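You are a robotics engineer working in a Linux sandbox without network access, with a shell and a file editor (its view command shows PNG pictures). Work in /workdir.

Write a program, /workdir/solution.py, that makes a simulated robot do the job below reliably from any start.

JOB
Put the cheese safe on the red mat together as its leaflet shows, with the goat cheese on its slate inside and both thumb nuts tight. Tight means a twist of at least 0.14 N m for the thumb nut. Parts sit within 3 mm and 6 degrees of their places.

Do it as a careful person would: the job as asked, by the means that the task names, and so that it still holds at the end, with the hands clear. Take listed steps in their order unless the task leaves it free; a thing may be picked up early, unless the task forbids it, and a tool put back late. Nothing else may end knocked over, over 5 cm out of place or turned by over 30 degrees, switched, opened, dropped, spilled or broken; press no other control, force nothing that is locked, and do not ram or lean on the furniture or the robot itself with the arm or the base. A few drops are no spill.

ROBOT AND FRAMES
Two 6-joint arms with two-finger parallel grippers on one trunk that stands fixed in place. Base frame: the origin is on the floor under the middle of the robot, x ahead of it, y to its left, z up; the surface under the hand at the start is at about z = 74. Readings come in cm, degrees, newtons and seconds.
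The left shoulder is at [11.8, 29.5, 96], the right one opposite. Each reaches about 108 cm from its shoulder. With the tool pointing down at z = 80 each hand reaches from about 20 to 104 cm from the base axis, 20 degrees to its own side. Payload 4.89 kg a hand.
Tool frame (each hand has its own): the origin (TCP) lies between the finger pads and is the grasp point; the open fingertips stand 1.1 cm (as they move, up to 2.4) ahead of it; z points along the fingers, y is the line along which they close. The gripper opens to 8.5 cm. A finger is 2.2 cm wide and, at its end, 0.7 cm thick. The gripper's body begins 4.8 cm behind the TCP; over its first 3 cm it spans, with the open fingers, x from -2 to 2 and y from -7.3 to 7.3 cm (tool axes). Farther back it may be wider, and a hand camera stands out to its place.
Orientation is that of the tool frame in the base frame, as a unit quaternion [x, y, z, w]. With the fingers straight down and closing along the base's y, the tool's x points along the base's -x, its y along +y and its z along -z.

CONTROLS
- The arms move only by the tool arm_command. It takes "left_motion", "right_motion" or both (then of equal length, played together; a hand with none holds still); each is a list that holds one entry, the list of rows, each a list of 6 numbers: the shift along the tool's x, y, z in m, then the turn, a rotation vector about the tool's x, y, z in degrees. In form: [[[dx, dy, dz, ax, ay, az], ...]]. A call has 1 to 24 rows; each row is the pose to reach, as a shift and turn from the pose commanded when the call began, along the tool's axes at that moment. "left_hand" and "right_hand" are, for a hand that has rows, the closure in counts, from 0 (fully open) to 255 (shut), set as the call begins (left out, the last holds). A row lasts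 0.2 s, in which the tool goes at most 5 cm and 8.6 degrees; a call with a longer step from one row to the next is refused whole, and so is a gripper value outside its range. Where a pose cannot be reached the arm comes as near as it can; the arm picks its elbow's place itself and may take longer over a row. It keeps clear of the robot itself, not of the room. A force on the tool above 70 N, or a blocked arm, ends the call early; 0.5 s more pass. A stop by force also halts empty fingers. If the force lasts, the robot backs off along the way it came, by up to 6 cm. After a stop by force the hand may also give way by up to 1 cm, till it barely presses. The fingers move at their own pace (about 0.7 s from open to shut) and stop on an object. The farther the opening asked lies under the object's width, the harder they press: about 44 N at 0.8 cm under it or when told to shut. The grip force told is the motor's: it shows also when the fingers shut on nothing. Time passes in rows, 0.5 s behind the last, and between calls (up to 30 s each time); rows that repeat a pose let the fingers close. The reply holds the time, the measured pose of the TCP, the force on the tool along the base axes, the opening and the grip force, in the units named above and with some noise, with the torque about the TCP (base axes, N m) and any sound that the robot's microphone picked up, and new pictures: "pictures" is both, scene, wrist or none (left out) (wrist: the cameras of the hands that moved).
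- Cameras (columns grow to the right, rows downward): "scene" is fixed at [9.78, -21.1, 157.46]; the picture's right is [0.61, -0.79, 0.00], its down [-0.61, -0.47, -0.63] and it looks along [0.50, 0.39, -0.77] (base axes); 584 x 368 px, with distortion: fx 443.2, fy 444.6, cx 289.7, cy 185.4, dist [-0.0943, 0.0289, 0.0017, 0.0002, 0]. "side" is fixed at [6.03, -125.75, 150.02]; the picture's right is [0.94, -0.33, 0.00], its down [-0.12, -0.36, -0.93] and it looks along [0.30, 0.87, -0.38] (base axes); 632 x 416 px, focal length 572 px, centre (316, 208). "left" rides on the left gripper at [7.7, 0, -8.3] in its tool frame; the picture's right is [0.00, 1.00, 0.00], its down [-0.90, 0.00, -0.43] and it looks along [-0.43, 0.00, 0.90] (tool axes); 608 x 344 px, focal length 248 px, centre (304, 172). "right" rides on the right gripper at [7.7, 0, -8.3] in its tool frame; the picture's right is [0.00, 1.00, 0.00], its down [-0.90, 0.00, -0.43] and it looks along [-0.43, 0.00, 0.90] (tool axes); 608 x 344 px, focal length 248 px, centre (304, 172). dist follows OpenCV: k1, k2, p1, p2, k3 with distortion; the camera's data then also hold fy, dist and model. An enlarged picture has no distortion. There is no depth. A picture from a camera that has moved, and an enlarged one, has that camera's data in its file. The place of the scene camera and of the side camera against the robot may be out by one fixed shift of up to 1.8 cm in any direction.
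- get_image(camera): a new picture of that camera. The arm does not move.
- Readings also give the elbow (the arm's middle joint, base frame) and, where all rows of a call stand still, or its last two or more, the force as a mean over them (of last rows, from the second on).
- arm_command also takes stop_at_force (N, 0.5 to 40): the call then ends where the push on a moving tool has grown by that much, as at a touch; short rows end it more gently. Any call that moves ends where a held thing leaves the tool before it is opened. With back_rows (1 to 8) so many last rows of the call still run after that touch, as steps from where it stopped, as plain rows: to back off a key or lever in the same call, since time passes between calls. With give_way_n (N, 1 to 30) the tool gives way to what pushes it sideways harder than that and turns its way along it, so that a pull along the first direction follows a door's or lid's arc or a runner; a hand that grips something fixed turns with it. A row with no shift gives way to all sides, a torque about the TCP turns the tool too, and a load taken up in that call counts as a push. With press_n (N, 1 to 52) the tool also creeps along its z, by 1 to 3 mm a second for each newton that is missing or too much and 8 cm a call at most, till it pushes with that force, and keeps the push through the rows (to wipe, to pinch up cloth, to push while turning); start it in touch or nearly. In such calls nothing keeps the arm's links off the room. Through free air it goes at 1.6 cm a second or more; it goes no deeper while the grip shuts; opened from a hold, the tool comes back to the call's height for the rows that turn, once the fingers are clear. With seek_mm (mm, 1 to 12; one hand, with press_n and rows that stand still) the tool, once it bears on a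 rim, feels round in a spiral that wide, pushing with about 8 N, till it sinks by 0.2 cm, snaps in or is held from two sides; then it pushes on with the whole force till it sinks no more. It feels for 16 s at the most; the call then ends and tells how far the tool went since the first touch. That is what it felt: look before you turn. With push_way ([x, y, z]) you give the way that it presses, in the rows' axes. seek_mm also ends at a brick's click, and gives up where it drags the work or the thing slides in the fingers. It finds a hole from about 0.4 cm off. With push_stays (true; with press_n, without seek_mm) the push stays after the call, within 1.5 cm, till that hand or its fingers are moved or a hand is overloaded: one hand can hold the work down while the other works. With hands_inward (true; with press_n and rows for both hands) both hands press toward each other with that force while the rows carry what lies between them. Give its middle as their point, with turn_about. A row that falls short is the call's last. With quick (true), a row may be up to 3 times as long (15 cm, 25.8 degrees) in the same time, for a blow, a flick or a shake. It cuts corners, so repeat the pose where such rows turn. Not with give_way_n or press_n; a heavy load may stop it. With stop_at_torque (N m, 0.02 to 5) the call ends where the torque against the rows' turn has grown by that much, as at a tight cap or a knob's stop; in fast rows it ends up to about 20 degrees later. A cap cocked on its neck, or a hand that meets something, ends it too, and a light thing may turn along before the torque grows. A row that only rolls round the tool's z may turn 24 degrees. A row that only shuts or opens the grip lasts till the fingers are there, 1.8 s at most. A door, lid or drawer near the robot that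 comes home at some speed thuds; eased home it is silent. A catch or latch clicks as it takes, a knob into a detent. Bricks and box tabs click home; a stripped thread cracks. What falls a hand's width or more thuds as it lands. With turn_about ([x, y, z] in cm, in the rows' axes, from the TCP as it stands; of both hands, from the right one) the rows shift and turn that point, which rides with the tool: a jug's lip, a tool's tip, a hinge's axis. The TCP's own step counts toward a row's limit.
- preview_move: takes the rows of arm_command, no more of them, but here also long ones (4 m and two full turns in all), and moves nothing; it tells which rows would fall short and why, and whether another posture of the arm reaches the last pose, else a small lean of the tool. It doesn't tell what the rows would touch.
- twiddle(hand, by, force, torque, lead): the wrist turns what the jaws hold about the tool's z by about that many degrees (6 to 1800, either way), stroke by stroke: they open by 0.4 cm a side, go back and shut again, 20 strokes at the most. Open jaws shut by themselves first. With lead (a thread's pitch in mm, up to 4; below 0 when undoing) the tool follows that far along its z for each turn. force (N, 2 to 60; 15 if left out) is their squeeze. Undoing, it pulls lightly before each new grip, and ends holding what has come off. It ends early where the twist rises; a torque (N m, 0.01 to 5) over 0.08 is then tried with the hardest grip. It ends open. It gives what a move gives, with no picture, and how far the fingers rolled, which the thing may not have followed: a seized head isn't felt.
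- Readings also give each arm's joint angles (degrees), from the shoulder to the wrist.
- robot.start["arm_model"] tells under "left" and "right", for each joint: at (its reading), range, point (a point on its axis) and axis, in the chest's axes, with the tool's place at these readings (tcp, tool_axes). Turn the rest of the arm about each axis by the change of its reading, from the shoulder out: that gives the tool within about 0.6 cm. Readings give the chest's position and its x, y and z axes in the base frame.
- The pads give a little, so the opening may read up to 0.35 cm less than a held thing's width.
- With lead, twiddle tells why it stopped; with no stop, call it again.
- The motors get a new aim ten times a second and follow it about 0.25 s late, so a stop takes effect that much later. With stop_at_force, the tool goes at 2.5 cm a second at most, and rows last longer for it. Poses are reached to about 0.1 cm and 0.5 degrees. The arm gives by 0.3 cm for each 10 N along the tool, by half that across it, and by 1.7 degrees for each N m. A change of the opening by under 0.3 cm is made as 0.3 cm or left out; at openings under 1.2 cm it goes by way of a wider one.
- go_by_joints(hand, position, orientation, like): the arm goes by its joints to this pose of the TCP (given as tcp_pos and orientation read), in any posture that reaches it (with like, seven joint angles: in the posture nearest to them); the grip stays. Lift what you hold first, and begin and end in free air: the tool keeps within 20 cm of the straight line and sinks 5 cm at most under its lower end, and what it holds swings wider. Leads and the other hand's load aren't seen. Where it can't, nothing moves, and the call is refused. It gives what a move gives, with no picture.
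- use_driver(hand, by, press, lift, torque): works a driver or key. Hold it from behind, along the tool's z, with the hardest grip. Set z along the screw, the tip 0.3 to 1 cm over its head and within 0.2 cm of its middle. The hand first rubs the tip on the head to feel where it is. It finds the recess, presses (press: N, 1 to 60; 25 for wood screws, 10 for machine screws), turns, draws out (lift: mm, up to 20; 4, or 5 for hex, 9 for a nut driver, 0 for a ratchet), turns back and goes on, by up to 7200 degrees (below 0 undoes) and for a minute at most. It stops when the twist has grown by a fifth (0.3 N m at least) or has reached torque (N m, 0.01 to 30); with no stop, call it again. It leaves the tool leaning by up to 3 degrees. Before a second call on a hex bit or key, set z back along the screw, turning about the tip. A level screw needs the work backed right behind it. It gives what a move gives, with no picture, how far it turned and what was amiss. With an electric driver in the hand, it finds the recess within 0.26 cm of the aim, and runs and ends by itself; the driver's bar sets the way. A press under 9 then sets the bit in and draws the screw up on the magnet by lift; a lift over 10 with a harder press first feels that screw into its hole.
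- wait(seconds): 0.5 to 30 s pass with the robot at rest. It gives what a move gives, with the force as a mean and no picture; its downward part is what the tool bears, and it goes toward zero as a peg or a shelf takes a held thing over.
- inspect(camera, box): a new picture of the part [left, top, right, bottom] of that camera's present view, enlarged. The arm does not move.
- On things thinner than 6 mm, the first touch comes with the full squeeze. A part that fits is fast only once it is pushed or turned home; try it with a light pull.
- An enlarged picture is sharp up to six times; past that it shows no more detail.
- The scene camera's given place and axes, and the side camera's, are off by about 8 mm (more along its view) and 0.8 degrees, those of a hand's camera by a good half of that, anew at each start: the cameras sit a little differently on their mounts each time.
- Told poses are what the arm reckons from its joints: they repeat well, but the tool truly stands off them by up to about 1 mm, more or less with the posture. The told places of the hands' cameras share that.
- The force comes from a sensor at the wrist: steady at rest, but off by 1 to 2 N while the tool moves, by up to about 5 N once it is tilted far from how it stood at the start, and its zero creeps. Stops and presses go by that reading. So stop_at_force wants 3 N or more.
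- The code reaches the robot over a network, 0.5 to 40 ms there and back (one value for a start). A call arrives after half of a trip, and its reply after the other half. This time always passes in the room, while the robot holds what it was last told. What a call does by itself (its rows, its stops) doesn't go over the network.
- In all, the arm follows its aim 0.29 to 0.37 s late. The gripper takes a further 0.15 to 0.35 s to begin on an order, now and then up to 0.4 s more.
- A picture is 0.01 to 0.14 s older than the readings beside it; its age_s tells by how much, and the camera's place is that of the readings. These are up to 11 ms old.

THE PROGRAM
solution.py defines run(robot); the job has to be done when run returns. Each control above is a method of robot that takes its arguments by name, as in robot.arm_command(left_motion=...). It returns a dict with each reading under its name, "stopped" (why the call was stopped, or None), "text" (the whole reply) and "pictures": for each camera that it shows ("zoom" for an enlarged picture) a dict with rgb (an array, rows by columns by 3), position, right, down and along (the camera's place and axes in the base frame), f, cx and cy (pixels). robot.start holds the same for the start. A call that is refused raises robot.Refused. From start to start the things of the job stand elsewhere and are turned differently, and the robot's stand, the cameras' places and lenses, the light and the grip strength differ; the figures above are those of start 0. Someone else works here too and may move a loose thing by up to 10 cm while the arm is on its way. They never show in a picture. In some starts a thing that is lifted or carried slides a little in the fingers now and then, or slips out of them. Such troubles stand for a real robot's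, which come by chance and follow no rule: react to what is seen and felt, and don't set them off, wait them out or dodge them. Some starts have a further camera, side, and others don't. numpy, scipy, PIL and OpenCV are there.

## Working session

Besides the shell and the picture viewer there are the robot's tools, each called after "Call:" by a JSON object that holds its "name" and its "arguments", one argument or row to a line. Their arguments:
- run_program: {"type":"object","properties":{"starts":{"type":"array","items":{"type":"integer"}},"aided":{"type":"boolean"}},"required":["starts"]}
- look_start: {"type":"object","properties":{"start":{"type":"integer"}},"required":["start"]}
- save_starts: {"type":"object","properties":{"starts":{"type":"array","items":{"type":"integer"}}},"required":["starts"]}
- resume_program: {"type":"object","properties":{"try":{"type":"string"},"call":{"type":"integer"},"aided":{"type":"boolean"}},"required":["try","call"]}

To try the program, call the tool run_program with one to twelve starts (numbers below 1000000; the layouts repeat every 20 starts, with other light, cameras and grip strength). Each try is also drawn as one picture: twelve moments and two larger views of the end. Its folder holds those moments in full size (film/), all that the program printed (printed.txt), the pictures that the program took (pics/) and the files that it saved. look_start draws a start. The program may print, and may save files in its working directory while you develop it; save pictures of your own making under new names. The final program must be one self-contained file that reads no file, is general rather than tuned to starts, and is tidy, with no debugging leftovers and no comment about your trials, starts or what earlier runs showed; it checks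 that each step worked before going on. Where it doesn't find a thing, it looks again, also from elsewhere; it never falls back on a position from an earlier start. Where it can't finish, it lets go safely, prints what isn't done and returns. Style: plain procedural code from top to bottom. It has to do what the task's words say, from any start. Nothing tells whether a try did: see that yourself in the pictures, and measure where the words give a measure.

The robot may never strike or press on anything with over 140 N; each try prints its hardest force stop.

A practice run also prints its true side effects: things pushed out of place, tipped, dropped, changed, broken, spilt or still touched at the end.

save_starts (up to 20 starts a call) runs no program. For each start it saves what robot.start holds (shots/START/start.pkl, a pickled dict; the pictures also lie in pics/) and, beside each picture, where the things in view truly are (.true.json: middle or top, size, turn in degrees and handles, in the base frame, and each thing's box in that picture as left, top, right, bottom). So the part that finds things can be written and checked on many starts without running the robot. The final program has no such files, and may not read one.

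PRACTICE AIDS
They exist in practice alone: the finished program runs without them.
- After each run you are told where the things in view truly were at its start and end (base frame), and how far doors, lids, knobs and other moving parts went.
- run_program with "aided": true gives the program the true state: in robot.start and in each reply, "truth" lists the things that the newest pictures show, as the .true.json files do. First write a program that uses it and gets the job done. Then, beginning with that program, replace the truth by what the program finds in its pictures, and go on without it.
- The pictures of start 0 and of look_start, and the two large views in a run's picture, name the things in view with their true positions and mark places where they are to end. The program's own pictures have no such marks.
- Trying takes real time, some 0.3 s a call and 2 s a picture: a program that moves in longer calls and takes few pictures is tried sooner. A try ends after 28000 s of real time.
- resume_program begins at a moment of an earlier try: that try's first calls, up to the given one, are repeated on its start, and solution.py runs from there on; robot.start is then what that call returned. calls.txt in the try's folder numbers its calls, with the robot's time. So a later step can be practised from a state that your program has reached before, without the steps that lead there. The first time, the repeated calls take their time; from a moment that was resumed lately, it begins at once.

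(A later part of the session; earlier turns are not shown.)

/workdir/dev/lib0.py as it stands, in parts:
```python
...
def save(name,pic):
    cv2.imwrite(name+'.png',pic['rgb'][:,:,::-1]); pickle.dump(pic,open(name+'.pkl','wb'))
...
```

```bash
cd /workdir; cat src/a_base.py src/b_arm.py
```

```text
"""Puts the cheese safe together: slate, cheese, four gauze panels, roof and two thumb nuts.

Lengths are in cm, angles in degrees, and a pose is a 4 x 4 matrix. A part's origin is the middle of its foot.
"""
from contextlib import suppress
from itertools import product
from types import SimpleNamespace

import cv2
import numpy as np
from numpy.linalg import inv, norm
from scipy.ndimage import distance_transform_edt
from scipy.spatial.transform import Rotation


class Setback(Exception):
    """A step went wrong in a way that a fresh look and another try may mend."""


# ---------------------------------------------------------------- poses

def shift(x=0.0, y=0.0, z=0.0):
    pose = np.eye(4)
    pose[:3, 3] = x, y, z
    return pose


def turn(x=0.0, y=0.0, z=0.0):
    pose = np.eye(4)
    pose[:3, :3] = Rotation.from_rotvec([x, y, z], degrees=True).as_matrix()
    return pose


def from_vector(vector):
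    return shift(*vector[:3]) @ turn(*vector[3:])


def to_vector(pose):
    return np.r_[pose[:3, 3], Rotation.from_matrix(pose[:3, :3]).as_rotvec(degrees=True)]


def apply(pose, points):
    return np.asarray(points, float) @ pose[:3, :3].T + pose[:3, 3]


def yaw_of(pose):
    return np.degrees(np.arctan2(pose[1, 0] - pose[0, 1], pose[0, 0] + pose[1, 1]))


def wrap(angle, period=360):
    return (angle + period / 2) % period - period / 2


def apart(one, other):
    return norm(one[:2, 3] - other[:2, 3])


def at_height(pose, z):
    return shift(z=z - pose[2, 3]) @ pose


def tilt_of(pose):
    return np.degrees(np.arccos(np.clip(pose[2, 2], -1, 1)))


def upright(pose):
    return shift(*pose[:3, 3]) @ turn(z=yaw_of(pose))


# ---------------------------------------------------------------- the robot

TABLE = 74.0
TRAVEL_HEIGHT = 97.5
DOWN = turn(y=180)
CAMERA = shift(7.7, 0, -8.3) @ turn(y=-25.54) @ turn(z=90)
OPEN = 8.5


def tips_ahead(opening):
    """How far the fingertips stand ahead of the TCP."""
    return np.interp(opening, [1.1, 2.5, 4.5, 6.5, 8.5], [2.43, 2.39, 2.18, 1.75, 1.1])


def finger_boxes(opening):
    inner, tip = opening / 2, tips_ahead(opening)
    half = [box(-1.25, 1.25, inner - 0.1, inner + 1.3, -2.0, tip + 0.15),
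            box(-2.0, 2.0, inner + 0.1, inner + 3.0, -5.0, tip - 3.6),
            box(-2.0, 2.0, inner + 0.1, 7.3, -9.0, -3.5)]
    return np.array(half + [moved_box(turn(z=180), b) for b in half])


def hand_boxes(opening):
    body = [box(-3.0, 3.0, -4.0, 4.0, -20, -7.8), box(-3.9, 6.5, -3.0, 3.0, -20, -9.3),
            box(-6.4, -3.0, -2.0, 2.0, -20, -8.3), box(6.3, 10.3, -1.6, 1.6, -20, -7.4)]
    return np.vstack([finger_boxes(opening), body])


# ---------------------------------------------------------------- the parts
# An edge sample is a point, the edge's direction and the extents of the two faces that meet there.

def box(x0, x1, y0, y1, z0, z1):
    return np.array([[x0, y0, z0], [x1, y1, z1]], float)


def slab(half_x, half_y, z0, z1):
    return box(-half_x, half_x, -half_y, half_y, z0, z1)


def moved_box(pose, corners):
    return np.sort(apply(pose, corners), axis=0)


def corners_of(low, high):
    return np.array(list(product(*zip(low, high))))


def box_edges(corners, most=16):
    size, samples = corners[1] - corners[0], []
    for axis, end_a, end_b in product(range(3), (0, 1), (0, 1)):
        along, a, b = np.roll(np.diag(size), -axis, axis=0)
        count = int(np.clip(size[axis] / 0.2, 2, most))
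        for s in (np.arange(count) + 1) / (count + 1) if size[axis] else ():
            point = corners[0] + s * along + end_a * a + end_b * b
            samples.append([point, along / size[axis], a * (1 - 2 * end_a), b * (1 - 2 * end_b)])
    return np.array(samples)


def ring_edges(radius, z, count, x=0.0, y=0.0):
    angles = np.linspace(0, 2 * np.pi, count, endpoint=False)
    out = np.c_[np.cos(angles), np.sin(angles), np.zeros(count)]
    return np.stack([radius * out + (x, y, z), np.cross((0, 0, 1), out), 0 * out, 0 * out], axis=1)


def make_part(name, solids, edges, **facts):
    solids, edges = np.array(solids), np.vstack(edges)
    return SimpleNamespace(name=name, solids=solids, edges=edges, top=max(solids.max(axis=(0, 1))[2], facts['face']),
                           **facts)


# A tint is a redness, a yellowness and a brightness against the table's white, and the spread of each.
PLAIN = (0.0, 0.0, -0.4), (0.2, 0.25, 0.85)
BARE = (0.0, 0.0, -0.15), (0.17, 0.22, 0.6)
RED_MAT = (0.76, 0.15, -1.15), (0.22, 0.28, 0.65)
YELLOW_MAT = (0.18, 0.82, -0.42), (0.17, 0.35, 0.6)
WOOD = (0.18, 0.38, -0.26), (0.1, 0.16, 0.4)
BLUE = (-0.2, -0.16, -0.28), (0.13, 0.13, 0.45)
STONE = (-0.03, -0.07, -0.98), (0.1, 0.1, 0.32)
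LABEL = (0.0, 0.05, 0.12), (0.2, 0.2, 0.3)
BRASS = (0.16, 1.05, -0.4), (0.3, 0.75, 1.0)

QUARTERS = (0, 90, 180, 270)
POST = 5.45
POST_TOP = 9.8
STUD_TOP = 11.4
ROOF_PLATE = 0.85
CORNERS = [(POST, POST), (-POST, POST), (-POST, -POST), (POST, -POST)]
BASE = slab(6.4, 6.4, 0, 1.2)
POSTS = [moved_box(turn(z=quarter), piece) for quarter in QUARTERS for piece in (
    box(4.8, 6.1, 4.8, 6.1, 1.2, POST_TOP), box(4.3, 4.85, 4.3, 4.85, 1.2, POST_TOP),
    box(4.3, 4.8, 5.65, 6.1, 1.2, POST_TOP), box(5.65, 6.1, 4.3, 4.8, 1.2, POST_TOP))]
PINS = [moved_box(shift(x, y), slab(0.33, 0.33, POST_TOP, STUD_TOP)) for x, y in CORNERS]

# Of each part: its top's colour and height (face), the turn after which it repeats (0 if round) and the heights at
# which it may rest (feet); its width between the fingers, their gape before, their squeeze and their tips' height.
FRAME = make_part(
    'frame', [BASE] + POSTS + PINS,
    [box_edges(BASE, 24), box_edges(slab(2.86, 2.86, 1.2, 1.2), 6)] + [box_edges(b, 7) for b in POSTS],
    tint=WOOD, face=1.2, period=90)
SLATE = make_part(
    'slate', [slab(2.8, 2.8, 0.1, 1.3)], [box_edges(slab(2.8, 2.8, 0.1, 1.3), 20)],
    tint=STONE, face=1.3, period=90, feet=(0, 1.0), width=5.6, gape=7.0, squeeze=1.0, tips=0.3)
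CHEESE = make_part(
    'cheese', [slab(1.7, 1.7, 0, 2.8)], [ring_edges(radius, 2.8, 36) for radius in (1.85, 2.02, 2.38)],
    tint=LABEL, face=2.8, period=0, feet=(0, 2.1), width=4.75, gape=6.4, squeeze=0.3, tips=0.5)
PANEL = make_part(
    'panel', [slab(4.75, 0.35, 0.14, 8.36), slab(4.61, 0.21, 0, 8.5)],
    [box_edges(slab(4.75, 0.35, 0.14, 8.36), 20), box_edges(slab(4.61, 0.21, 8.5, 8.5), 6)]
    + [box_edges(box(-3.55, 3.55, y, y, 1.05, 7.45), 4) for y in (-0.35, 0.35)],
    tint=BLUE, face=8.4, period=180, feet=(0.5, 1.2), width=0.7, gape=2.6, squeeze=0.7, tips=6.0)
ROOF = make_part(
    'roof', [slab(6.4, 6.4, 0, ROOF_PLATE), slab(1.3, 1.3, ROOF_PLATE, 3.2)],
    [box_edges(slab(6.4, 6.4, 0, ROOF_PLATE), 24)] + [ring_edges(0.34, ROOF_PLATE, 12, x, y) for x, y in CORNERS],
    tint=BLUE, face=ROOF_PLATE, period=90, feet=(0, POST_TOP, STUD_TOP), width=2.6, gape=4.6, squeeze=1.2, tips=1.25)
NUT = make_part(
    'thumb nut', [slab(0.75, 0.75, 0, 1.39), slab(1.0, 0.38, 0, 1.39), slab(0.38, 1.0, 0, 1.39)],
    [ring_edges(0.9, 1.6, 32), ring_edges(1.07, 1.4, 32), ring_edges(1.07, 0.48, 32)],
    tint=BRASS, face=1.5, period=0, feet=(0, POST_TOP + ROOF_PLATE), width=2.16, gape=3.8, squeeze=1.0, tips=0.35)
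HOLDER = make_part(
    'panel holder', [slab(5.4, 7.6, 0, 1.7)], [box_edges(slab(5.4, 7.6, 0, 1.7), 24)], tint=WOOD, face=1.7, period=180)
STUD_TIP = make_part('stud tip', [slab(0.1, 0.1, -0.5, 0)], [ring_edges(0.2, 0, 32)], face=0, period=0)

# A nut as it shows from any side, with its origin in the middle of the knurl. Its width is that from end to end.
KNURL = shift(z=0.94)
TUMBLED_NUT = make_part(
    'thumb nut', [slab(0.58, 0.58, -0.94, 0.66)] + [slab(x, y, -0.46, 0.46) for x, y in (
        (1.03, 0.28), (0.92, 0.53), (0.75, 0.75), (0.53, 0.92), (0.28, 1.03))],
    [ring_edges(r, z, 32) for r, z in ((0.9, 0.66), (1.07, 0.46), (1.07, -0.46), (0.82, -0.94), (0.32, -0.94))],
    face=0.66, period=0, width=1.6, gape=3.0, squeeze=1.0)

# A panel's middle, its four rails, points along them about the middle, and the turns that map it onto itself.
MIDDLE = shift(z=4.25)
RAILS = np.array([box(-4.75, 4.75, -0.35, 0.35, z, z + 1.05) for z in (0, 7.45)]
                 + [box(x, x + 1.2, -0.35, 0.35, 0, 8.5) for x in (-4.75, 3.55)])
RING = np.array([(x, 0, z) for x in np.linspace(-4.15, 4.15, 11) for z in np.linspace(-3.73, 3.73, 10)
                 if abs(x) > 4 or abs(z) > 3.6])
FLIPS = [MIDDLE @ turn(*angles) @ inv(MIDDLE) for angles in 180 * np.eye(4, 3)]

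# The leaflet's steps, with each part's seat on the frame. The brass studs are on the posts (+, +) and (-, -).
STEPS = ([(SLATE, shift(z=0.8)), (CHEESE, shift(z=2.1))]
         + [(PANEL, turn(z=quarter) @ shift(0, 5.25, 1.2)) for quarter in QUARTERS]
         + [(ROOF, shift(z=POST_TOP))]
         + [(NUT, shift(x, y, POST_TOP + ROOF_PLATE)) for x, y in CORNERS[::2]])


# ---------------------------------------------------------------- moving an arm

def new_hand(robot, name):
    hand = SimpleNamespace(robot=robot, name=name, side=1 if name == 'left' else -1, drift=np.zeros(3),
                           mount=np.eye(4), lens=robot.start['pictures'][name], white=None, table=TABLE, part=None,
                           grip=None, source=None)
    note(hand, robot.start)
    return hand


def note(hand, reply):
    """Takes over the hand's readings."""
    hand.tool = shift(*(reply[hand.name + '_tcp_pos'] + hand.drift))
    hand.tool[:3, :3] = Rotation.from_quat(reply[hand.name + '_orientation']).as_matrix()
    hand.opening = reply[hand.name + '_opening']
    hand.reply = reply
    return reply


def arm_plane(hand, tool):
    """The heading of the plane in which the arm folds at this pose, and the reach that it has to spare."""
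    wrist = apply(tool, (0, 0, -24.2)) - (6, 42 * hand.side, 96)
    heading = np.arctan2(wrist[1], wrist[0]) + hand.side * np.arcsin(13.3 / max(norm(wrist[:2]), 14))
    across = np.array([-np.sin(heading), np.cos(heading), 0])
    link = np.cross(tool[:3, 2], across)
    return np.degrees(heading), 81.7 - norm(np.cross(wrist - 10 * link / norm(link), across))


def spare_reach(hand, tool):
    return arm_plane(hand, tool)[1]


def within_reach(hand, tool):
    toward = np.r_[(6, 42 * hand.side) - tool[:2, 3], 0]
    while spare_reach(hand, tool) < 0.8:
        tool = shift(*(0.25 * toward / norm(toward))) @ tool
    return tool


def wrist_roll(hand, tool):
    return wrap(yaw_of(tool @ DOWN) - arm_plane(hand, tool)[0])


def play(hand, poses, **options):
    rows = [to_vector(inv(hand.tool) @ pose) / (100, 100, 100, 1, 1, 1) for pose in poses]
    reply = note(hand, hand.robot.arm_command(**{hand.name + '_motion': [np.array(rows).tolist()]}, **options))
    if hand.part and hand.opening < hand.part.width - 0.22:
        name, hand.part = hand.part.name, None
        raise Setback(f'the {name} slipped out of the fingers')
    return reply


def line(hand, goal, step):
    """Poses on the straight way to the goal. The wrist never rolls through the end of its range."""
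    start = hand.tool
    yaw0, yaw1 = (arm_plane(hand, pose)[0] + wrist_roll(hand, pose) for pose in (start, goal))
    lean = to_vector(inv(turn(z=-yaw0) @ start) @ turn(z=-yaw1) @ goal)[3:]
    way = goal[:3, 3] - start[:3, 3]
    count = int(max(norm(way) / step, (abs(yaw1 - yaw0) + norm(lean)) / 8)) + 1
    poses = []
    for s in np.arange(1, count + 1) / count:
        poses.append(turn(z=s * (yaw1 - yaw0)) @ start @ turn(*(s * lean)))
        poses[-1][:3, 3] = start[:3, 3] + s * way
    return poses


def move(hand, goal, step=4.0, **options):
    """Moves straight to the goal. Tells whether it got there without being stopped."""
    for _ in range(12):
        poses = line(hand, goal, step)
        last = len(poses) <= 21
        if play(hand, poses + [goal] * 2 if last else poses[:20], **options)['stopped']:
            return False
        if last:
            return norm(hand.tool[:3, 3] - goal[:3, 3]) < 0.6
    return False


def travel(hand, goal):
    """Goes to the goal over the top of everything on the table, and feels its way down."""
    low = goal[2, 3] < TRAVEL_HEIGHT - 0.5
    if apart(hand.tool, goal) > 1.5 or norm(to_vector(inv(hand.tool) @ goal)[3:]) > 10:
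        rise(hand)
        if low:
            move(hand, within_reach(hand, at_height(goal, TRAVEL_HEIGHT)))
    if not (move(hand, goal, 0.5, stop_at_force=6.0) if low else move(hand, goal)):
        raise Setback(f'the {hand.name} hand was stopped on its way')


def rise(hand):
    for z, step in ((min(hand.tool[2, 3] + 1.5, 94), 0.5), (94, 2.5), (TRAVEL_HEIGHT, 2.5)):
        if hand.tool[2, 3] < z - 0.5:
            move(hand, within_reach(hand, at_height(hand.tool, z)), step)


def settle(hand, goal, points, within):
    """Lands on the goal again and again until the points (tool axes) are that near their places, seen from above."""
    for attempt in range(16):
        miss = apply(goal, points) - apply(hand.tool, points)
        if norm(miss[:, :2], axis=1).max() < within * (1 + attempt / 10) and abs(miss[:, 2].mean()) < 3 * within:
            return
        angle = 2.4 * attempt
        aside = shift(0.3 * np.cos(angle), 0.3 * np.sin(angle), 0.4) @ goal @ turn(np.sin(angle), np.cos(angle), 1.5)
        play(hand, [aside, aside, goal, goal, goal])


def lower(hand, z, step, force=4.0):
    """Goes straight down to that height, or until it touches. Tells whether it got there."""
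    return move(hand, at_height(hand.tool, z), step, stop_at_force=force)


def set_fingers(hand, opening):
    counts = int(np.clip(round((OPEN - opening) * 30), 0, 255))
    play(hand, [hand.tool] * 6, **{hand.name + '_hand': counts})


def park(hand):
    place = shift(38, 48 * hand.side, 106) @ DOWN
    if apart(hand.tool, place) > 1:
        travel(hand, place)
```

```bash
cd /workdir; cat src/c_see.py; sed -n 317,415p src/e_steps.py
```

```text
# ---------------------------------------------------------------- measuring in pictures

def look(hand, points=None):
    """A picture of the hand's camera; with points, an enlarged one of the region that they span."""
    if points is None:
        reply = hand.robot.get_image(camera=hand.name)
        picture = reply['pictures'][hand.name]
    else:
        height, width = hand.lens['rgb'].shape[:2]
        spots = project(hand.lens, apply(inv(hand.tool @ CAMERA @ hand.mount), points))
        half = np.clip(np.ptp(spots, axis=0) / 2 + 4, (width / 12, height / 12), (width / 2, height / 2))
        middle = np.clip((spots.min(0) + spots.max(0)) / 2, half, (width, height) - half)
        reply = hand.robot.inspect(camera=hand.name, box=[int(v) for v in (*(middle - half), *(middle + half))])
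        picture = reply['pictures']['zoom']
    told = shift(*picture['position'])
    told[:3, :3] = Rotation.from_matrix(np.c_[picture['right'], picture['down'], picture['along']]).as_matrix()
    tool = told @ inv(CAMERA)
    hand.drift += tool[:3, 3] - hand.tool[:3, 3]
    hand.tool = tool
    return SimpleNamespace(lens=picture, told=told, pose=told @ hand.mount, tool=tool, white=hand.white,
                           image=cv2.GaussianBlur(picture['rgb'].astype(np.float32), (0, 0), 0.7),
                           blinds=[(tool, finger_boxes(hand.opening))])


def project(lens, points):
    """Pixels of points that are given in the camera's axes."""
    return lens['f'] * points[..., :2] / np.maximum(points[..., 2:], 0.5) + (lens['cx'], lens['cy'])


def sample(image, spots):
    spots = (spots - 0.5).astype(np.float32)
    return cv2.remap(image, spots[..., 0], spots[..., 1], cv2.INTER_CUBIC, borderMode=cv2.BORDER_REPLICATE)


def in_sight(view, points, blinds=(), margin=3):
    """Which points lie in the picture with none of the blinds, each a pose and its boxes, in front of them."""
    spots = project(view.lens, apply(inv(view.pose), points))
    seen = ((spots > margin) & (spots < np.array(view.image.shape[1::-1]) - margin)).all(axis=1)
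    for pose, boxes in [*view.blinds, *blinds]:
        local = apply(inv(pose), points)[:, None]
        ray = apply(inv(pose), view.pose[:3, 3]) - local + 1e-9
        near, far = (boxes[:, 0] + 0.012 - local) / ray, (boxes[:, 1] - 0.012 - local) / ray
        enter, leave = np.minimum(near, far).max(axis=2), np.maximum(near, far).min(axis=2)
        seen &= ~((leave > np.maximum(enter, 0)) & (enter < 1)).any(axis=1)
    return seen


def visible_edges(view, part, pose, blinds=()):
    """The part's edge points that show clearly, their pixels and normals, and the pixels to a cm there."""
    edges = part.edges[in_sight(view, apply(pose, part.edges[:, 0]), [(pose, part.solids), *blinds])]
    to_camera = inv(view.pose) @ pose
    spots, ahead, beyond_a, beyond_b = (project(view.lens, apply(to_camera, edges[:, 0] + offset))
                                        for offset in (0, 0.01 * edges[:, 1], edges[:, 2], edges[:, 3]))
    normals = (ahead - spots)[:, ::-1] * (1, -1) / (norm(ahead - spots, axis=1, keepdims=True) + 1e-9)
    clear = np.ones(len(edges), bool)
    to_eye = inv(to_camera)[:3, 3] - edges[:, 0]
    for beyond, inward in ((beyond_a, edges[:, 3]), (beyond_b, edges[:, 2])):
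        faces_us = (inward * to_eye).sum(axis=1) < 0
        clear &= ~(faces_us & (abs(((beyond - spots) * normals).sum(axis=1)) < 3))
    scale = view.lens['f'] / apply(to_camera, edges[:, 0])[:, 2]
    return edges[clear, 0], spots[clear], normals[clear], scale[clear]


def match_edges(view, part, pose, span, blinds):
    """Pairs each visible edge point with the best edge in the picture within span (cm) across it."""
    points, spots, normals, scale = visible_edges(view, part, pose, blinds)
    if len(points) < 5:
        return None
    reach = np.maximum(span * scale, 1.5)
    steps = np.arange(-np.ceil(reach.max()) - 2, np.ceil(reach.max()) + 2.1, 0.5)
    across = spots[:, None] + steps[:, None] * normals[:, None]
    profile = sum(sample(view.image, across + k * normals[:, None, ::-1] * (1, -1)) for k in (-1.5, 0, 1.5)) / 3
    slope, steps = norm(profile[:, 2:] - profile[:, :-2], axis=2), steps[2:-2]
    before, here, after = slope[:, :-2], slope[:, 1:-1], slope[:, 2:]
    peaks = here * ((here >= before) & (here > after) & (abs(steps) <= reach[:, None]))
    best = np.arange(len(points)), (peaks * np.exp(-(steps / reach[:, None]) ** 2)).argmax(axis=1)
    bend = np.minimum(before[best] - 2 * here[best] + after[best], -1e-6)
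    offset = steps[best[1]] + np.clip(0.25 * (before[best] - after[best]) / bend, -0.5, 0.5)
    return SimpleNamespace(view=view, points=points, spots=spots + offset[:, None] * normals, normals=normals,
                           scale=scale, weight=np.clip((peaks[best] - 3) / 12, 0, 1))


def edge_errors(match, camera, pose):
    spots = project(match.view.lens, apply(inv(camera) @ pose, match.points))
    return ((spots - match.spots) * match.normals).sum(axis=1) / match.scale


def solve(matches, errors_of, values, slack, span):
    """Robust least squares. The values are expected at zero, give or take their slack."""
    trust = np.concatenate([m.weight * 30 / max(len(m.points), 100) / (0.015 ** 2 + (0.4 / m.scale) ** 2)
                            for m in matches])
    prior = np.diag(1 / np.square(slack))
    errors = errors_of(values)
    slopes = np.array([errors_of(values + 1e-4 * unit) - errors for unit in np.eye(len(values))]).T / 1e-4
    change = np.zeros(len(values))
    for _ in range(6):
        weighted = slopes.T * trust / (1 + ((errors + slopes @ change) / (0.35 * span)) ** 2)
        change = -np.linalg.solve(weighted @ slopes + prior, weighted @ errors + prior @ values)
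    return values + change


def fit(views, part, guess, slack, blinds=(), spans=(0.35, 0.2, 0.1, 0.06, 0.06)):
    """Lays the part's edges on those in the pictures. Gives its pose, the share of edges found, and the matches."""
    values = np.zeros(6)
    for span in spans:
        matches = [match_edges(view, part, guess @ from_vector(values), span, blinds) for view in views]
        matches = [match for match in matches if match]
        if not matches:
            return guess, 0.0, []
        values = solve(matches, lambda v: np.concatenate(
            [edge_errors(m, m.view.pose, guess @ from_vector(v)) for m in matches]), values, slack, span)
    pose = guess @ from_vector(values)
    found = [(m.weight > 0.15) & (abs(edge_errors(m, m.view.pose, pose)) < 0.03 + 0.5 / m.scale) for m in matches]
    return pose, np.concatenate(found).mean(), matches


def edge_field(image, blur):
    """For each pixel, how clearly an edge runs near it, times the cosine and sine of twice its normal's angle."""
    dx, dy = (cv2.Sobel(image, cv2.CV_32F, *order, scale=1 / 8) for order in ((1, 0), (0, 1)))
    field = np.dstack([(dx * dx - dy * dy).sum(axis=2), 2 * (dx * dy).sum(axis=2)])
    return cv2.GaussianBlur(field / ((dx * dx + dy * dy).sum(axis=2, keepdims=True) + 50), (0, 0), blur)


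def pixels_at(layer, spots):
    spots = spots.astype(int)
    return layer[spots[..., 1].clip(0, layer.shape[0] - 1), spots[..., 0].clip(0, layer.shape[1] - 1)]


def edge_scores(field, spots, normals):
    """How well edges with these normals, at these pixels, agree with the picture's."""
    seen, (x, y) = pixels_at(field, spots), normals.T
    return seen[..., 0] * (x * x - y * y) + seen[..., 1] * 2 * x * y


def seek(view, part, guess, radius, swing, blinds=(), step=0.2, axis=2):
    """Tries turns of the guess about one of its axes, with shifts across it. Gives the pose whose edges fit best."""
    pixels = step * view.lens['f'] / max(apply(inv(view.pose), guess[:3, 3])[2], 5)
    field = edge_field(view.image, max(0.5 * pixels, 0.6))
    ticks = step * np.arange(-round(radius / step), round(radius / step) + 1)
    offsets = np.insert([pair for pair in product(ticks, ticks) if norm(pair) < radius + 0.01], axis, 0, axis=1)
    stride = np.degrees(1.5 * step / abs(part.edges[:, 0]).max())
    turns = int(swing / stride + 0.5)
    best = -1.0, guess
    for angle in stride * np.arange(-turns, turns + 1):
        pose = guess @ turn(*(angle * np.eye(3)[axis]))
        points, _, normals, _ = visible_edges(view, part, pose, blinds)
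        if len(points) >= 5:
            few = slice(None, None, len(points) // 200 + 1)
            spots = project(view.lens, apply(inv(view.pose) @ pose, points[few] + offsets[:, None]))
            scores = edge_scores(field, spots, normals[few]).mean(axis=1)
            best = max(best, (scores.max(), pose @ shift(*offsets[scores.argmax()])), key=lambda item: item[0])
    return best[1]


def locate(views, part, guess, radius, swing, slack, blinds=(), axis=2):
    """Measures a part that is near the guess. Gives its pose and the share of its edges found."""
    slack = slack if part.period else (*slack[:5], 0.01)
    swing = swing if part.period or axis != 2 else 0
    starts = guess, seek(views[0], part, guess, radius, swing, blinds, 0.1, axis)
    results = [fit(views, part, start, slack, blinds, (0.2, 0.1, 0.06, 0.06)) for start in starts]
    pose, share, matches = max(results, key=lambda result: result[1])
    return pose, share if sum(len(match.points) for match in matches) > 24 else 0.0


def outline(part, pose, margin=0.0):
    """The corners of a box round the part."""
    low, high = part.edges[:, 0].min(axis=0) - margin, part.edges[:, 0].max(axis=0) + margin
    return apply(pose, corners_of(low, high))


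def eye_pose(target, distance, yaw, slant):
    """The tool's pose from which the camera looks at the target, slanting away from straight down."""
    camera = shift(*target) @ turn(z=yaw) @ turn(y=-slant) @ DOWN @ shift(z=-distance) @ turn(z=90)
    return camera @ inv(CAMERA)


def best_hold(job, hand, holds):
    """The hold that leaves the hand most room and strains it least.

    A hold has a part, the tool's pose on the table (goal) and on the part (grip), the width between the fingers and
    their gape before, the things around and a merit of its own.
    """
    best = SimpleNamespace(merit=-7, part=None)
    for hold in holds:
        hold.merit -= strain(hand, hold.goal) + failed_tries(job, hold.goal)
        if hold.merit + 0.8 > best.merit:
            way = [hold.goal] + [shift(z=z) @ hold.goal @ shift(z=-3) for z in (2, 5)]
            lowest = min(apply(hold.goal, corners_of(*limits))[:, 2].min() for limits in hand_boxes(OPEN)[6:])
            room = min(lowest - TABLE - 1.6, *(clearance(pose, hold.gape, hold.things) for pose in way))
            hold.merit += min(0.8, room, 4 * room)
            best = max(best, hold, key=lambda h: h.merit)
    print('hold', hand.name, round(best.merit, 2), *([] if best.part is None else
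          [to_vector(best.goal @ DOWN), to_vector(best.grip @ TIPS @ DOWN), best.width, best.gape]))
    return best


def take_hold(job, hand, hold):
    """Comes in along the fingers and shuts them. A pinching fingertip is first set down on the gauze."""
    if not hold.part:
        raise Setback('there is no way to take hold of the part')
    pinch = hold.width != hold.part.width
    job.misses.append(hold.goal)
    set_fingers(hand, hold.gape)
    travel(hand, hold.goal @ shift(z=-3.2))
    try:
        if move(hand, hold.goal @ shift(z=-0.3 * pinch), 0.2, stop_at_force=3.5) and pinch:
            move(hand, hold.goal @ shift(z=0.3), 0.04, stop_at_force=3.5)
        elif (inv(hold.goal) @ hand.tool)[2, 3] < -0.45:
            raise Setback(f'the hand met something on its way to the {hold.part.name}')
        if pinch:
            set_fingers(hand, hold.width - 0.25)
        close_on(hand, hold.part, hold.grip, hold.width, hold.gape)
    except Setback:
        back_away(hand)
        raise
    job.misses.pop()


def back_away(hand):
    move(hand, hand.tool @ shift(z=-4), 0.5)
    rise(hand)


def set_down(hand, goal, things):
    """Carries the part to the tool's goal, no higher than it must, and leaves it there."""
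    way = np.linspace(hand.tool[:2, 3], goal[:2, 3], 12)
    height = things[norm(things[:, None, :2] - way, axis=2).min(axis=1) < 11, 2].max(initial=TABLE + 2) - TABLE + 2.5
    move(hand, shift(z=1.5) @ hand.tool, 0.5)
    z = max(hand.tool[2, 3], goal[2, 3] + height)
    if not move(hand, within_reach(hand, at_height(hand.tool, z)), 2.5):
        raise Setback(f'the {hand.part.name} could not be lifted clear')
    move(hand, at_height(goal, z), 3.0)
    lower(hand, goal[2, 3] + 0.15, 0.4)
    release(hand)
    back_away(hand)


# Ways to hold a panel: the tool's pose on it, the width between the fingers and their gape before. A side rail is
# held by its faces, or pinched across, with one fingertip in the window's recess.
TIPS = shift(z=tips_ahead(PANEL.width))
SIDE_GRIPS = [(shift(3.85, 0, z) @ turn(y=lean) @ DOWN @ inv(TIPS), PANEL.width, gape)
              for z in (3, 4.25, 5.5) for lean in (45, 55, 70, 90) for gape in (PANEL.gape, 1.4)]
PINCHES = [(shift(4.15, 0, z) @ turn(x=-90) @ DOWN @ turn(z=roll) @ inv(TIPS), 1.2, 2.4)
           for z in (4.25, 3, 5.5) for roll in (-90, 90)]


def top_grips(lean):
    return [(shift(z=0.3) @ grip_of(PANEL, 0, lean), PANEL.width, gape) for gape in (PANEL.gape, 1.5)]


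def panel_holds(job, panels, grips, flips=FLIPS):
    holds = []
    for panel in panels:
        things = things_around(job, panel @ MIDDLE, (5.5, 1.2, 5),
                               [(other, PANEL.solids[:1]) for other in panels if other is not panel])
        holds += [SimpleNamespace(part=PANEL, goal=panel @ flip @ grip, grip=grip, width=width, gape=gape,
                                  things=things, merit=0.1 * gape - 0.1 * abs((grip @ TIPS)[2, 3] - 4.25))
                  for flip, (grip, width, gape) in product(flips, grips)]
    return holds


def panels_at(job, hand, spot):
    return panels_in(look_round(job, hand, spot, 9, 9), at_height(spot, TABLE + 4.5)[:3, 3],
                     built(job) + loose_blinds(job, but=PANEL))


def lay_flat(job, hand, things):
    """Leaves the panel lying in the clearing, with its length along x."""
    rests = [turn(x=90)] + [turn(x=tip) @ turn(y=spin) for tip in (-30, 30) for spin in (0, 90)]
    panel = min((job.clearing @ MIDDLE @ rest @ inv(MIDDLE) @ flip for rest in rests for flip in FLIPS),
                key=lambda pose: strain(hand, pose @ inv(hand.grip)))
    set_down(hand, shift(z=hand.table - outline(PANEL, panel)[:, 2].min()) @ panel @ inv(hand.grip), things)
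```

```bash
cd /workdir; python3 -c "
from PIL import Image
ims=[Image.open(f'runs/066_start76/{n}') for n in ['fit065_stud .jpg','fit081_stud .jpg','fit112_stud .jpg','fit080_thumb.jpg']]
W=Image.new('RGB',(1216,688))
for i,im in enumerate(ims): W.paste(im.crop((0,0,608,344)),((i%2)*608,(i//2)*344))
W.save('dev/t.png')
"; grep -h "stud tip" runs/066_*/log.txt runs/060_*/log.txt | grep -v "0.00/0.00" | cut -c1-110
```

```text
  [057 t=650 stud tip 1.00/1.00 n=32 [69.32 -9.45 85.5   0.01 -0.01  6.24]]
  [073 t=932 stud tip 1.00/1.00 n=32 [57.53  0.39 85.53 -0.01  0.01  5.03]]
  [066 t=679 stud tip 1.00/1.00 n=32 [61.51 -2.92 85.57  0.02 -0.   -8.98]]
  [082 t=965 stud tip 0.97/0.97 n=32 [52.41  9.57 85.52  0.    0.   -9.07]]
  [066 t=684 stud tip 0.97/0.97 n=32 [ 72.89 -15.18  85.67   0.01   0.    11.84]]
  [082 t=971 stud tip 1.00/1.00 n=32 [60.3  -6.75 85.58 -0.01  0.   11.1 ]]
  [054 t=692 stud tip 1.00/1.00 n=32 [76.79 -3.42 85.6   0.01 -0.01 -9.58]]
  [070 t=987 stud tip 1.00/1.00 n=32 [ 67.71   9.1   85.56  -0.     0.02 -10.46]]
  [054 t=656 stud tip 1.00/1.00 n=32 [64.52 -4.28 85.57  0.01  0.    8.83]]
  [070 t=950 stud tip 1.00/1.00 n=32 [52.27  4.98 85.54 -0.01  0.01  7.6 ]]
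  [073 t=1502 stud tip 1.00/1.00 n=32 [66.44 -0.64 85.56  0.01 -0.01 -0.39]]
  [089 t=1788 stud tip 1.00/1.00 n=32 [55.85 10.21 85.47 -0.01  0.01 -0.68]]
  [054 t=670 stud tip 1.00/1.00 n=32 [ 64.48 -12.62  85.59   0.01  -0.     0.08]]
  [081 t=1064 stud tip 1.00/1.00 n=32 [53.71 -1.84 85.57 -0.01  0.01  0.11]]
  [064 t=764 stud tip 0.97/0.97 n=32 [61.23 -1.25 85.63  0.02 -0.01 -7.84]]
  [080 t=1042 stud tip 1.00/1.00 n=32 [52.46 11.07 85.57 -0.01 -0.01 80.24]]
  [065 t=721 stud tip 1.00/1.00 n=32 [78.07 -4.08 85.58  0.    0.01 -1.76]]
  [055 t=1102 stud tip 1.00/0.50 n=32 [70.58  1.42 85.59  0.02 -0.   10.18]]
  [073 t=1414 stud tip 1.00/1.00 n=32 [58.16 10.32 85.51 -0.01  0.01  9.99]]
  [061 t=724 stud tip 1.00/1.00 n=32 [71.91 -1.09 85.63  0.   -0.   -2.59]]
  [077 t=1009 stud tip 1.00/1.00 n=32 [61.8  10.03 85.44  0.    0.01 -3.71]]
  [054 t=674 stud tip 1.00/1.00 n=32 [ 74.07   1.29  85.44   0.01   0.   -22.16]]
  [070 t=958 stud tip 1.00/1.00 n=32 [ 68.08  15.33  85.43   0.     0.02 -23.5 ]]
  [066 t=688 stud tip 1.00/1.00 n=32 [63.99 -1.25 85.47  0.01 -0.01 -7.06]]
  [082 t=967 stud tip 1.00/1.00 n=32 [54.61 10.63 85.44 -0.01  0.01 -7.55]]
  [057 t=677 stud tip 1.00/1.00 n=32 [68.14 -7.05 85.43  0.01 -0.    4.69]]
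  [073 t=955 stud tip 1.00/1.00 n=32 [56.86  3.26 85.43 -0.01  0.02  1.6 ]]
  [057 t=662 stud tip 0.91/0.91 n=32 [66.64  0.7  85.43  0.01  0.    1.16]]
  [074 t=933 stud tip 0.97/0.97 n=32 [56.9  12.3  85.45 -0.01  0.02 -5.72]]
  [065 t=1001 stud tip 1.00/1.00 n=32 [ 63.95  -8.81  85.46   0.01   0.01 -10.42]]
  [090 t=1459 stud tip 1.00/1.00 n=32 [ 76.39  -0.18  85.45  -0.01  -0.   -11.12]]
  [063 t=702 stud tip 1.00/1.00 n=32 [ 64.51  -6.58  85.43   0.     0.   -11.44]]
  [079 t=980 stud tip 1.00/1.00 n=32 [ 56.16   6.18  85.44  -0.01   0.02 -12.6 ]]
  [097 t=1181 stud tip 1.00/1.00 n=32 [60.6  -0.65 85.42  0.01 -0.   -5.93]]
  [122 t=1822 stud tip 1.00/1.00 n=32 [51.14 11.29 85.41 -0.    0.02 -7.43]]
  [081 t=1002 stud tip 0.97/0.97 n=32 [ 58.08 -11.01  85.45   0.01   0.     9.46]]
  [106 t=1633 stud tip 1.00/1.00 n=32 [45.78 -2.05 85.4  -0.    0.01  8.63]]
  [111 t=1648 stud tip 1.00/1.00 n=32 [45.77 -2.03 85.4  -0.01  0.01  8.6 ]]
  [062 t=741 stud tip 1.00/1.00 n=32 [ 52.53  -5.51  85.47   0.     0.01 -15.47]]
  [078 t=1023 stud tip 1.00/1.00 n=32 [ 65.97   1.87  85.41  -0.01   0.   -16.01]]
  [083 t=1029 stud tip 1.00/1.00 n=32 [ 65.98   1.9   85.4   -0.01   0.   -15.98]]
  [088 t=1036 stud tip 1.00/1.00 n=32 [ 65.94   1.87  85.42  -0.01   0.   -15.99]]
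  [093 t=1042 stud tip 1.00/1.00 n=32 [ 65.97   1.89  85.41  -0.01   0.   -16.05]]
  [098 t=1055 stud tip 1.00/1.00 n=32 [ 65.98   1.88  85.42  -0.01   0.   -16.02]]
```

View /workdir/dev/t.png

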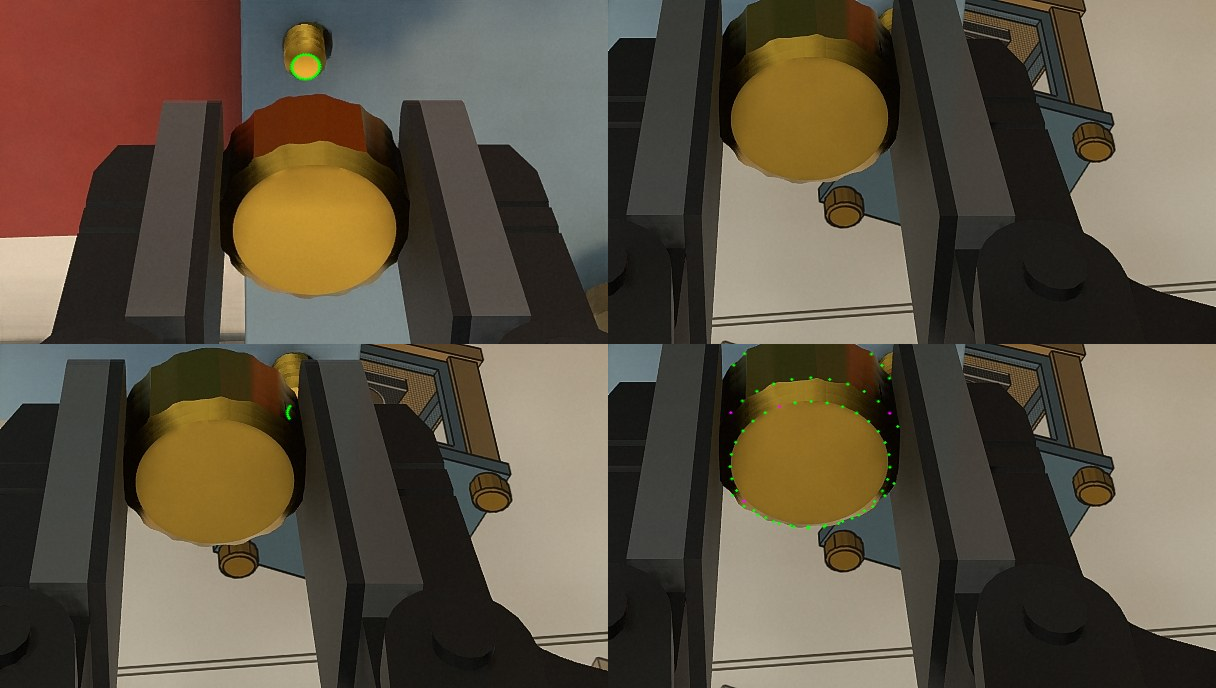

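```bash
cd /workdir; sed -n 146,160p runs/066_start76/log.txt | cut -c1-200; awk '$0 ~ /t=100[0-9]|t=99[0-9]/' runs/066_start76/calls.txt | head -3; grep -n " 100[0-9]\.\| 99[0-9]\." runs/066_start76/calls.txt | cut -c1-260 | head -30; ls runs/066_start76/job*; cat dev/xj.sh; cat dev/off.py
```

```text
  [075 t=960 thumb nut 0.93/0.93 n=163 [ 78.05  -4.2   84.72   0.35  -0.1  173.61]]
sits thumb nut [-0.03  0.02  0.01 -0.06 -0.21  0.  ] 0.93
grip thumb nut left [74.25 13.25 74.    0.  ] roll 2 clear 1.75 lean 0
  [076 t=977 thumb nut 0.98/0.96 n=83 [74.27 13.35 74.06  0.17 -0.31 -0.  ]]
  [077 t=982 thumb nut 0.93/0.93 n=82 [74.25 13.38 74.02  0.1   0.56 -0.  ]]
  [078 t=998 thumb nut 0.95/0.95 n=136 [87.82  6.35 88.87  0.09 -0.27 -6.02]]
in hand [-0.06 -0.    0.15  0.04 -0.64  0.  ] 0.95
  [079 t=998 roof 0.95/0.95 n=110 [ 83.94   0.7   83.85   0.     0.02 173.6 ]]
lowered False [-0.01 -0.03  0.19 -0.1   0.15 -0.14]
  [080 t=1009 thumb nut 0.93/0.93 n=61 [87.94  4.1  87.62 -0.35 -0.02 -6.44]]
in hand [-0.06 -0.    0.15  0.06 -0.72  0.  ] 0.93
  [081 t=1009 stud tip 0.00/0.00 n=0 [89.97  5.51 85.64 -0.01  0.   -6.4 ]]
tip [0. 0. 0.] 0.0
  [082 t=1019 thumb nut 0.91/0.91 n=136 [87.62  6.57 88.86  0.23  0.17 -5.97]]
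in hand [-0.07 -0.    0.16  0.11 -0.55  0.  ] 0.91
436:436 991.3 s arm_command
437:437 992.8 s arm_command
438:438 994.8 s arm_command
439:439 998.5 s arm_command
440:440 998.5 s get_image
441:441 998.5 s inspect
442:442 1000.6 s arm_command
443:443 1002.3 s arm_command
444:444 1005.6 s arm_command
445:445 1007.9 s arm_command
446:446 1009.0 s arm_command
447:447 1009.0 s inspect
runs/066_start76/job_0_123.6.pkl
runs/066_start76/job_1_211.2.pkl
runs/066_start76/job_2_276.9.pkl
runs/066_start76/job_3_343.4.pkl
runs/066_start76/job_4_476.5.pkl
runs/066_start76/job_5_540.9.pkl
runs/066_start76/job_6_605.2.pkl
runs/066_start76/job_7_667.9.pkl
runs/066_start76/job_8_1154.9.pkl
runs/066_start76/job_8_1407.3.pkl
runs/066_start76/job_8_1657.0.pkl
runs/066_start76/job_8_1908.4.pkl
runs/066_start76/job_8_2157.4.pkl
runs/066_start76/job_8_2410.6.pkl
runs/066_start76/job_8_2662.1.pkl
runs/066_start76/job_8_959.9.pkl
# sh dev/xj.sh xN jobfile : experiment with an embedded job dump
cd /workdir; cat src/a_base.py src/b_arm.py src/c_see.py src/d_find.py src/e_steps.py src/z_debug.py dev/x_head.py > solution.py
python - "$2" <<'PY' >> solution.py
import sys,base64,zlib
print("import base64,zlib,pickle\nDUMP=pickle.loads(zlib.decompress(base64.b64decode(%r)))"%base64.b64encode(zlib.compress(open(sys.argv[1],'rb').read())))
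PY
cat dev/$1.py >> solution.py; python -c "import solution"
import sys,pickle,time,glob
src=''.join(open('/workdir/src/'+f).read() for f in('a_base.py','b_arm.py','c_see.py','d_find.py'))
exec(src)
cv2.setNumThreads(1)
np.set_printoptions(precision=3,suppress=True,linewidth=200)
def mk(d,mount=None):
    v=SimpleNamespace(**d); v.image=cv2.GaussianBlur(v.lens['rgb'].astype(np.float32),(0,0),0.7)
    if mount is not None: v.pose=v.told@mount
    return v
def rundir(s): return glob.glob(f'/workdir/runs/01[456]_start{s}')[0]
def survey_data(s,mounts=None):
    v,t=pickle.load(open(rundir(s)+'/survey.pkl','rb'))
    return [mk(d,mounts and mounts[d['hand']]) for d in v],t
def calib_data(s): return [mk(d) for d in pickle.load(open(rundir(s)+'/calib.pkl','rb'))]
def true_poses(t,name): return [shift(*x['centre'][:2],x['foot_top_z'][0])@turn(z=x['yaw']) for x in t if x['name']==name]
def draw(m,pose,k=2,im=None):
    if im is None: im=cv2.resize(m.view.lens['rgb'][:,:,::-1],None,fx=k,fy=k,interpolation=cv2.INTER_CUBIC)
    u=project(m.view.lens,apply(inv(m.view.pose)@pose,m.points)); e=edge_errors(m,m.view.pose,pose)
    ok=(m.weight>0.15)&(abs(e)<0.03+0.5/m.scale)
    for p,o in zip(u,ok): cv2.circle(im,(int((p[0]*k-.5)*16),int((p[1]*k-.5)*16)),18,(0,255,0) if o else (255,0,255),-1,cv2.LINE_AA,4)
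    return im
```

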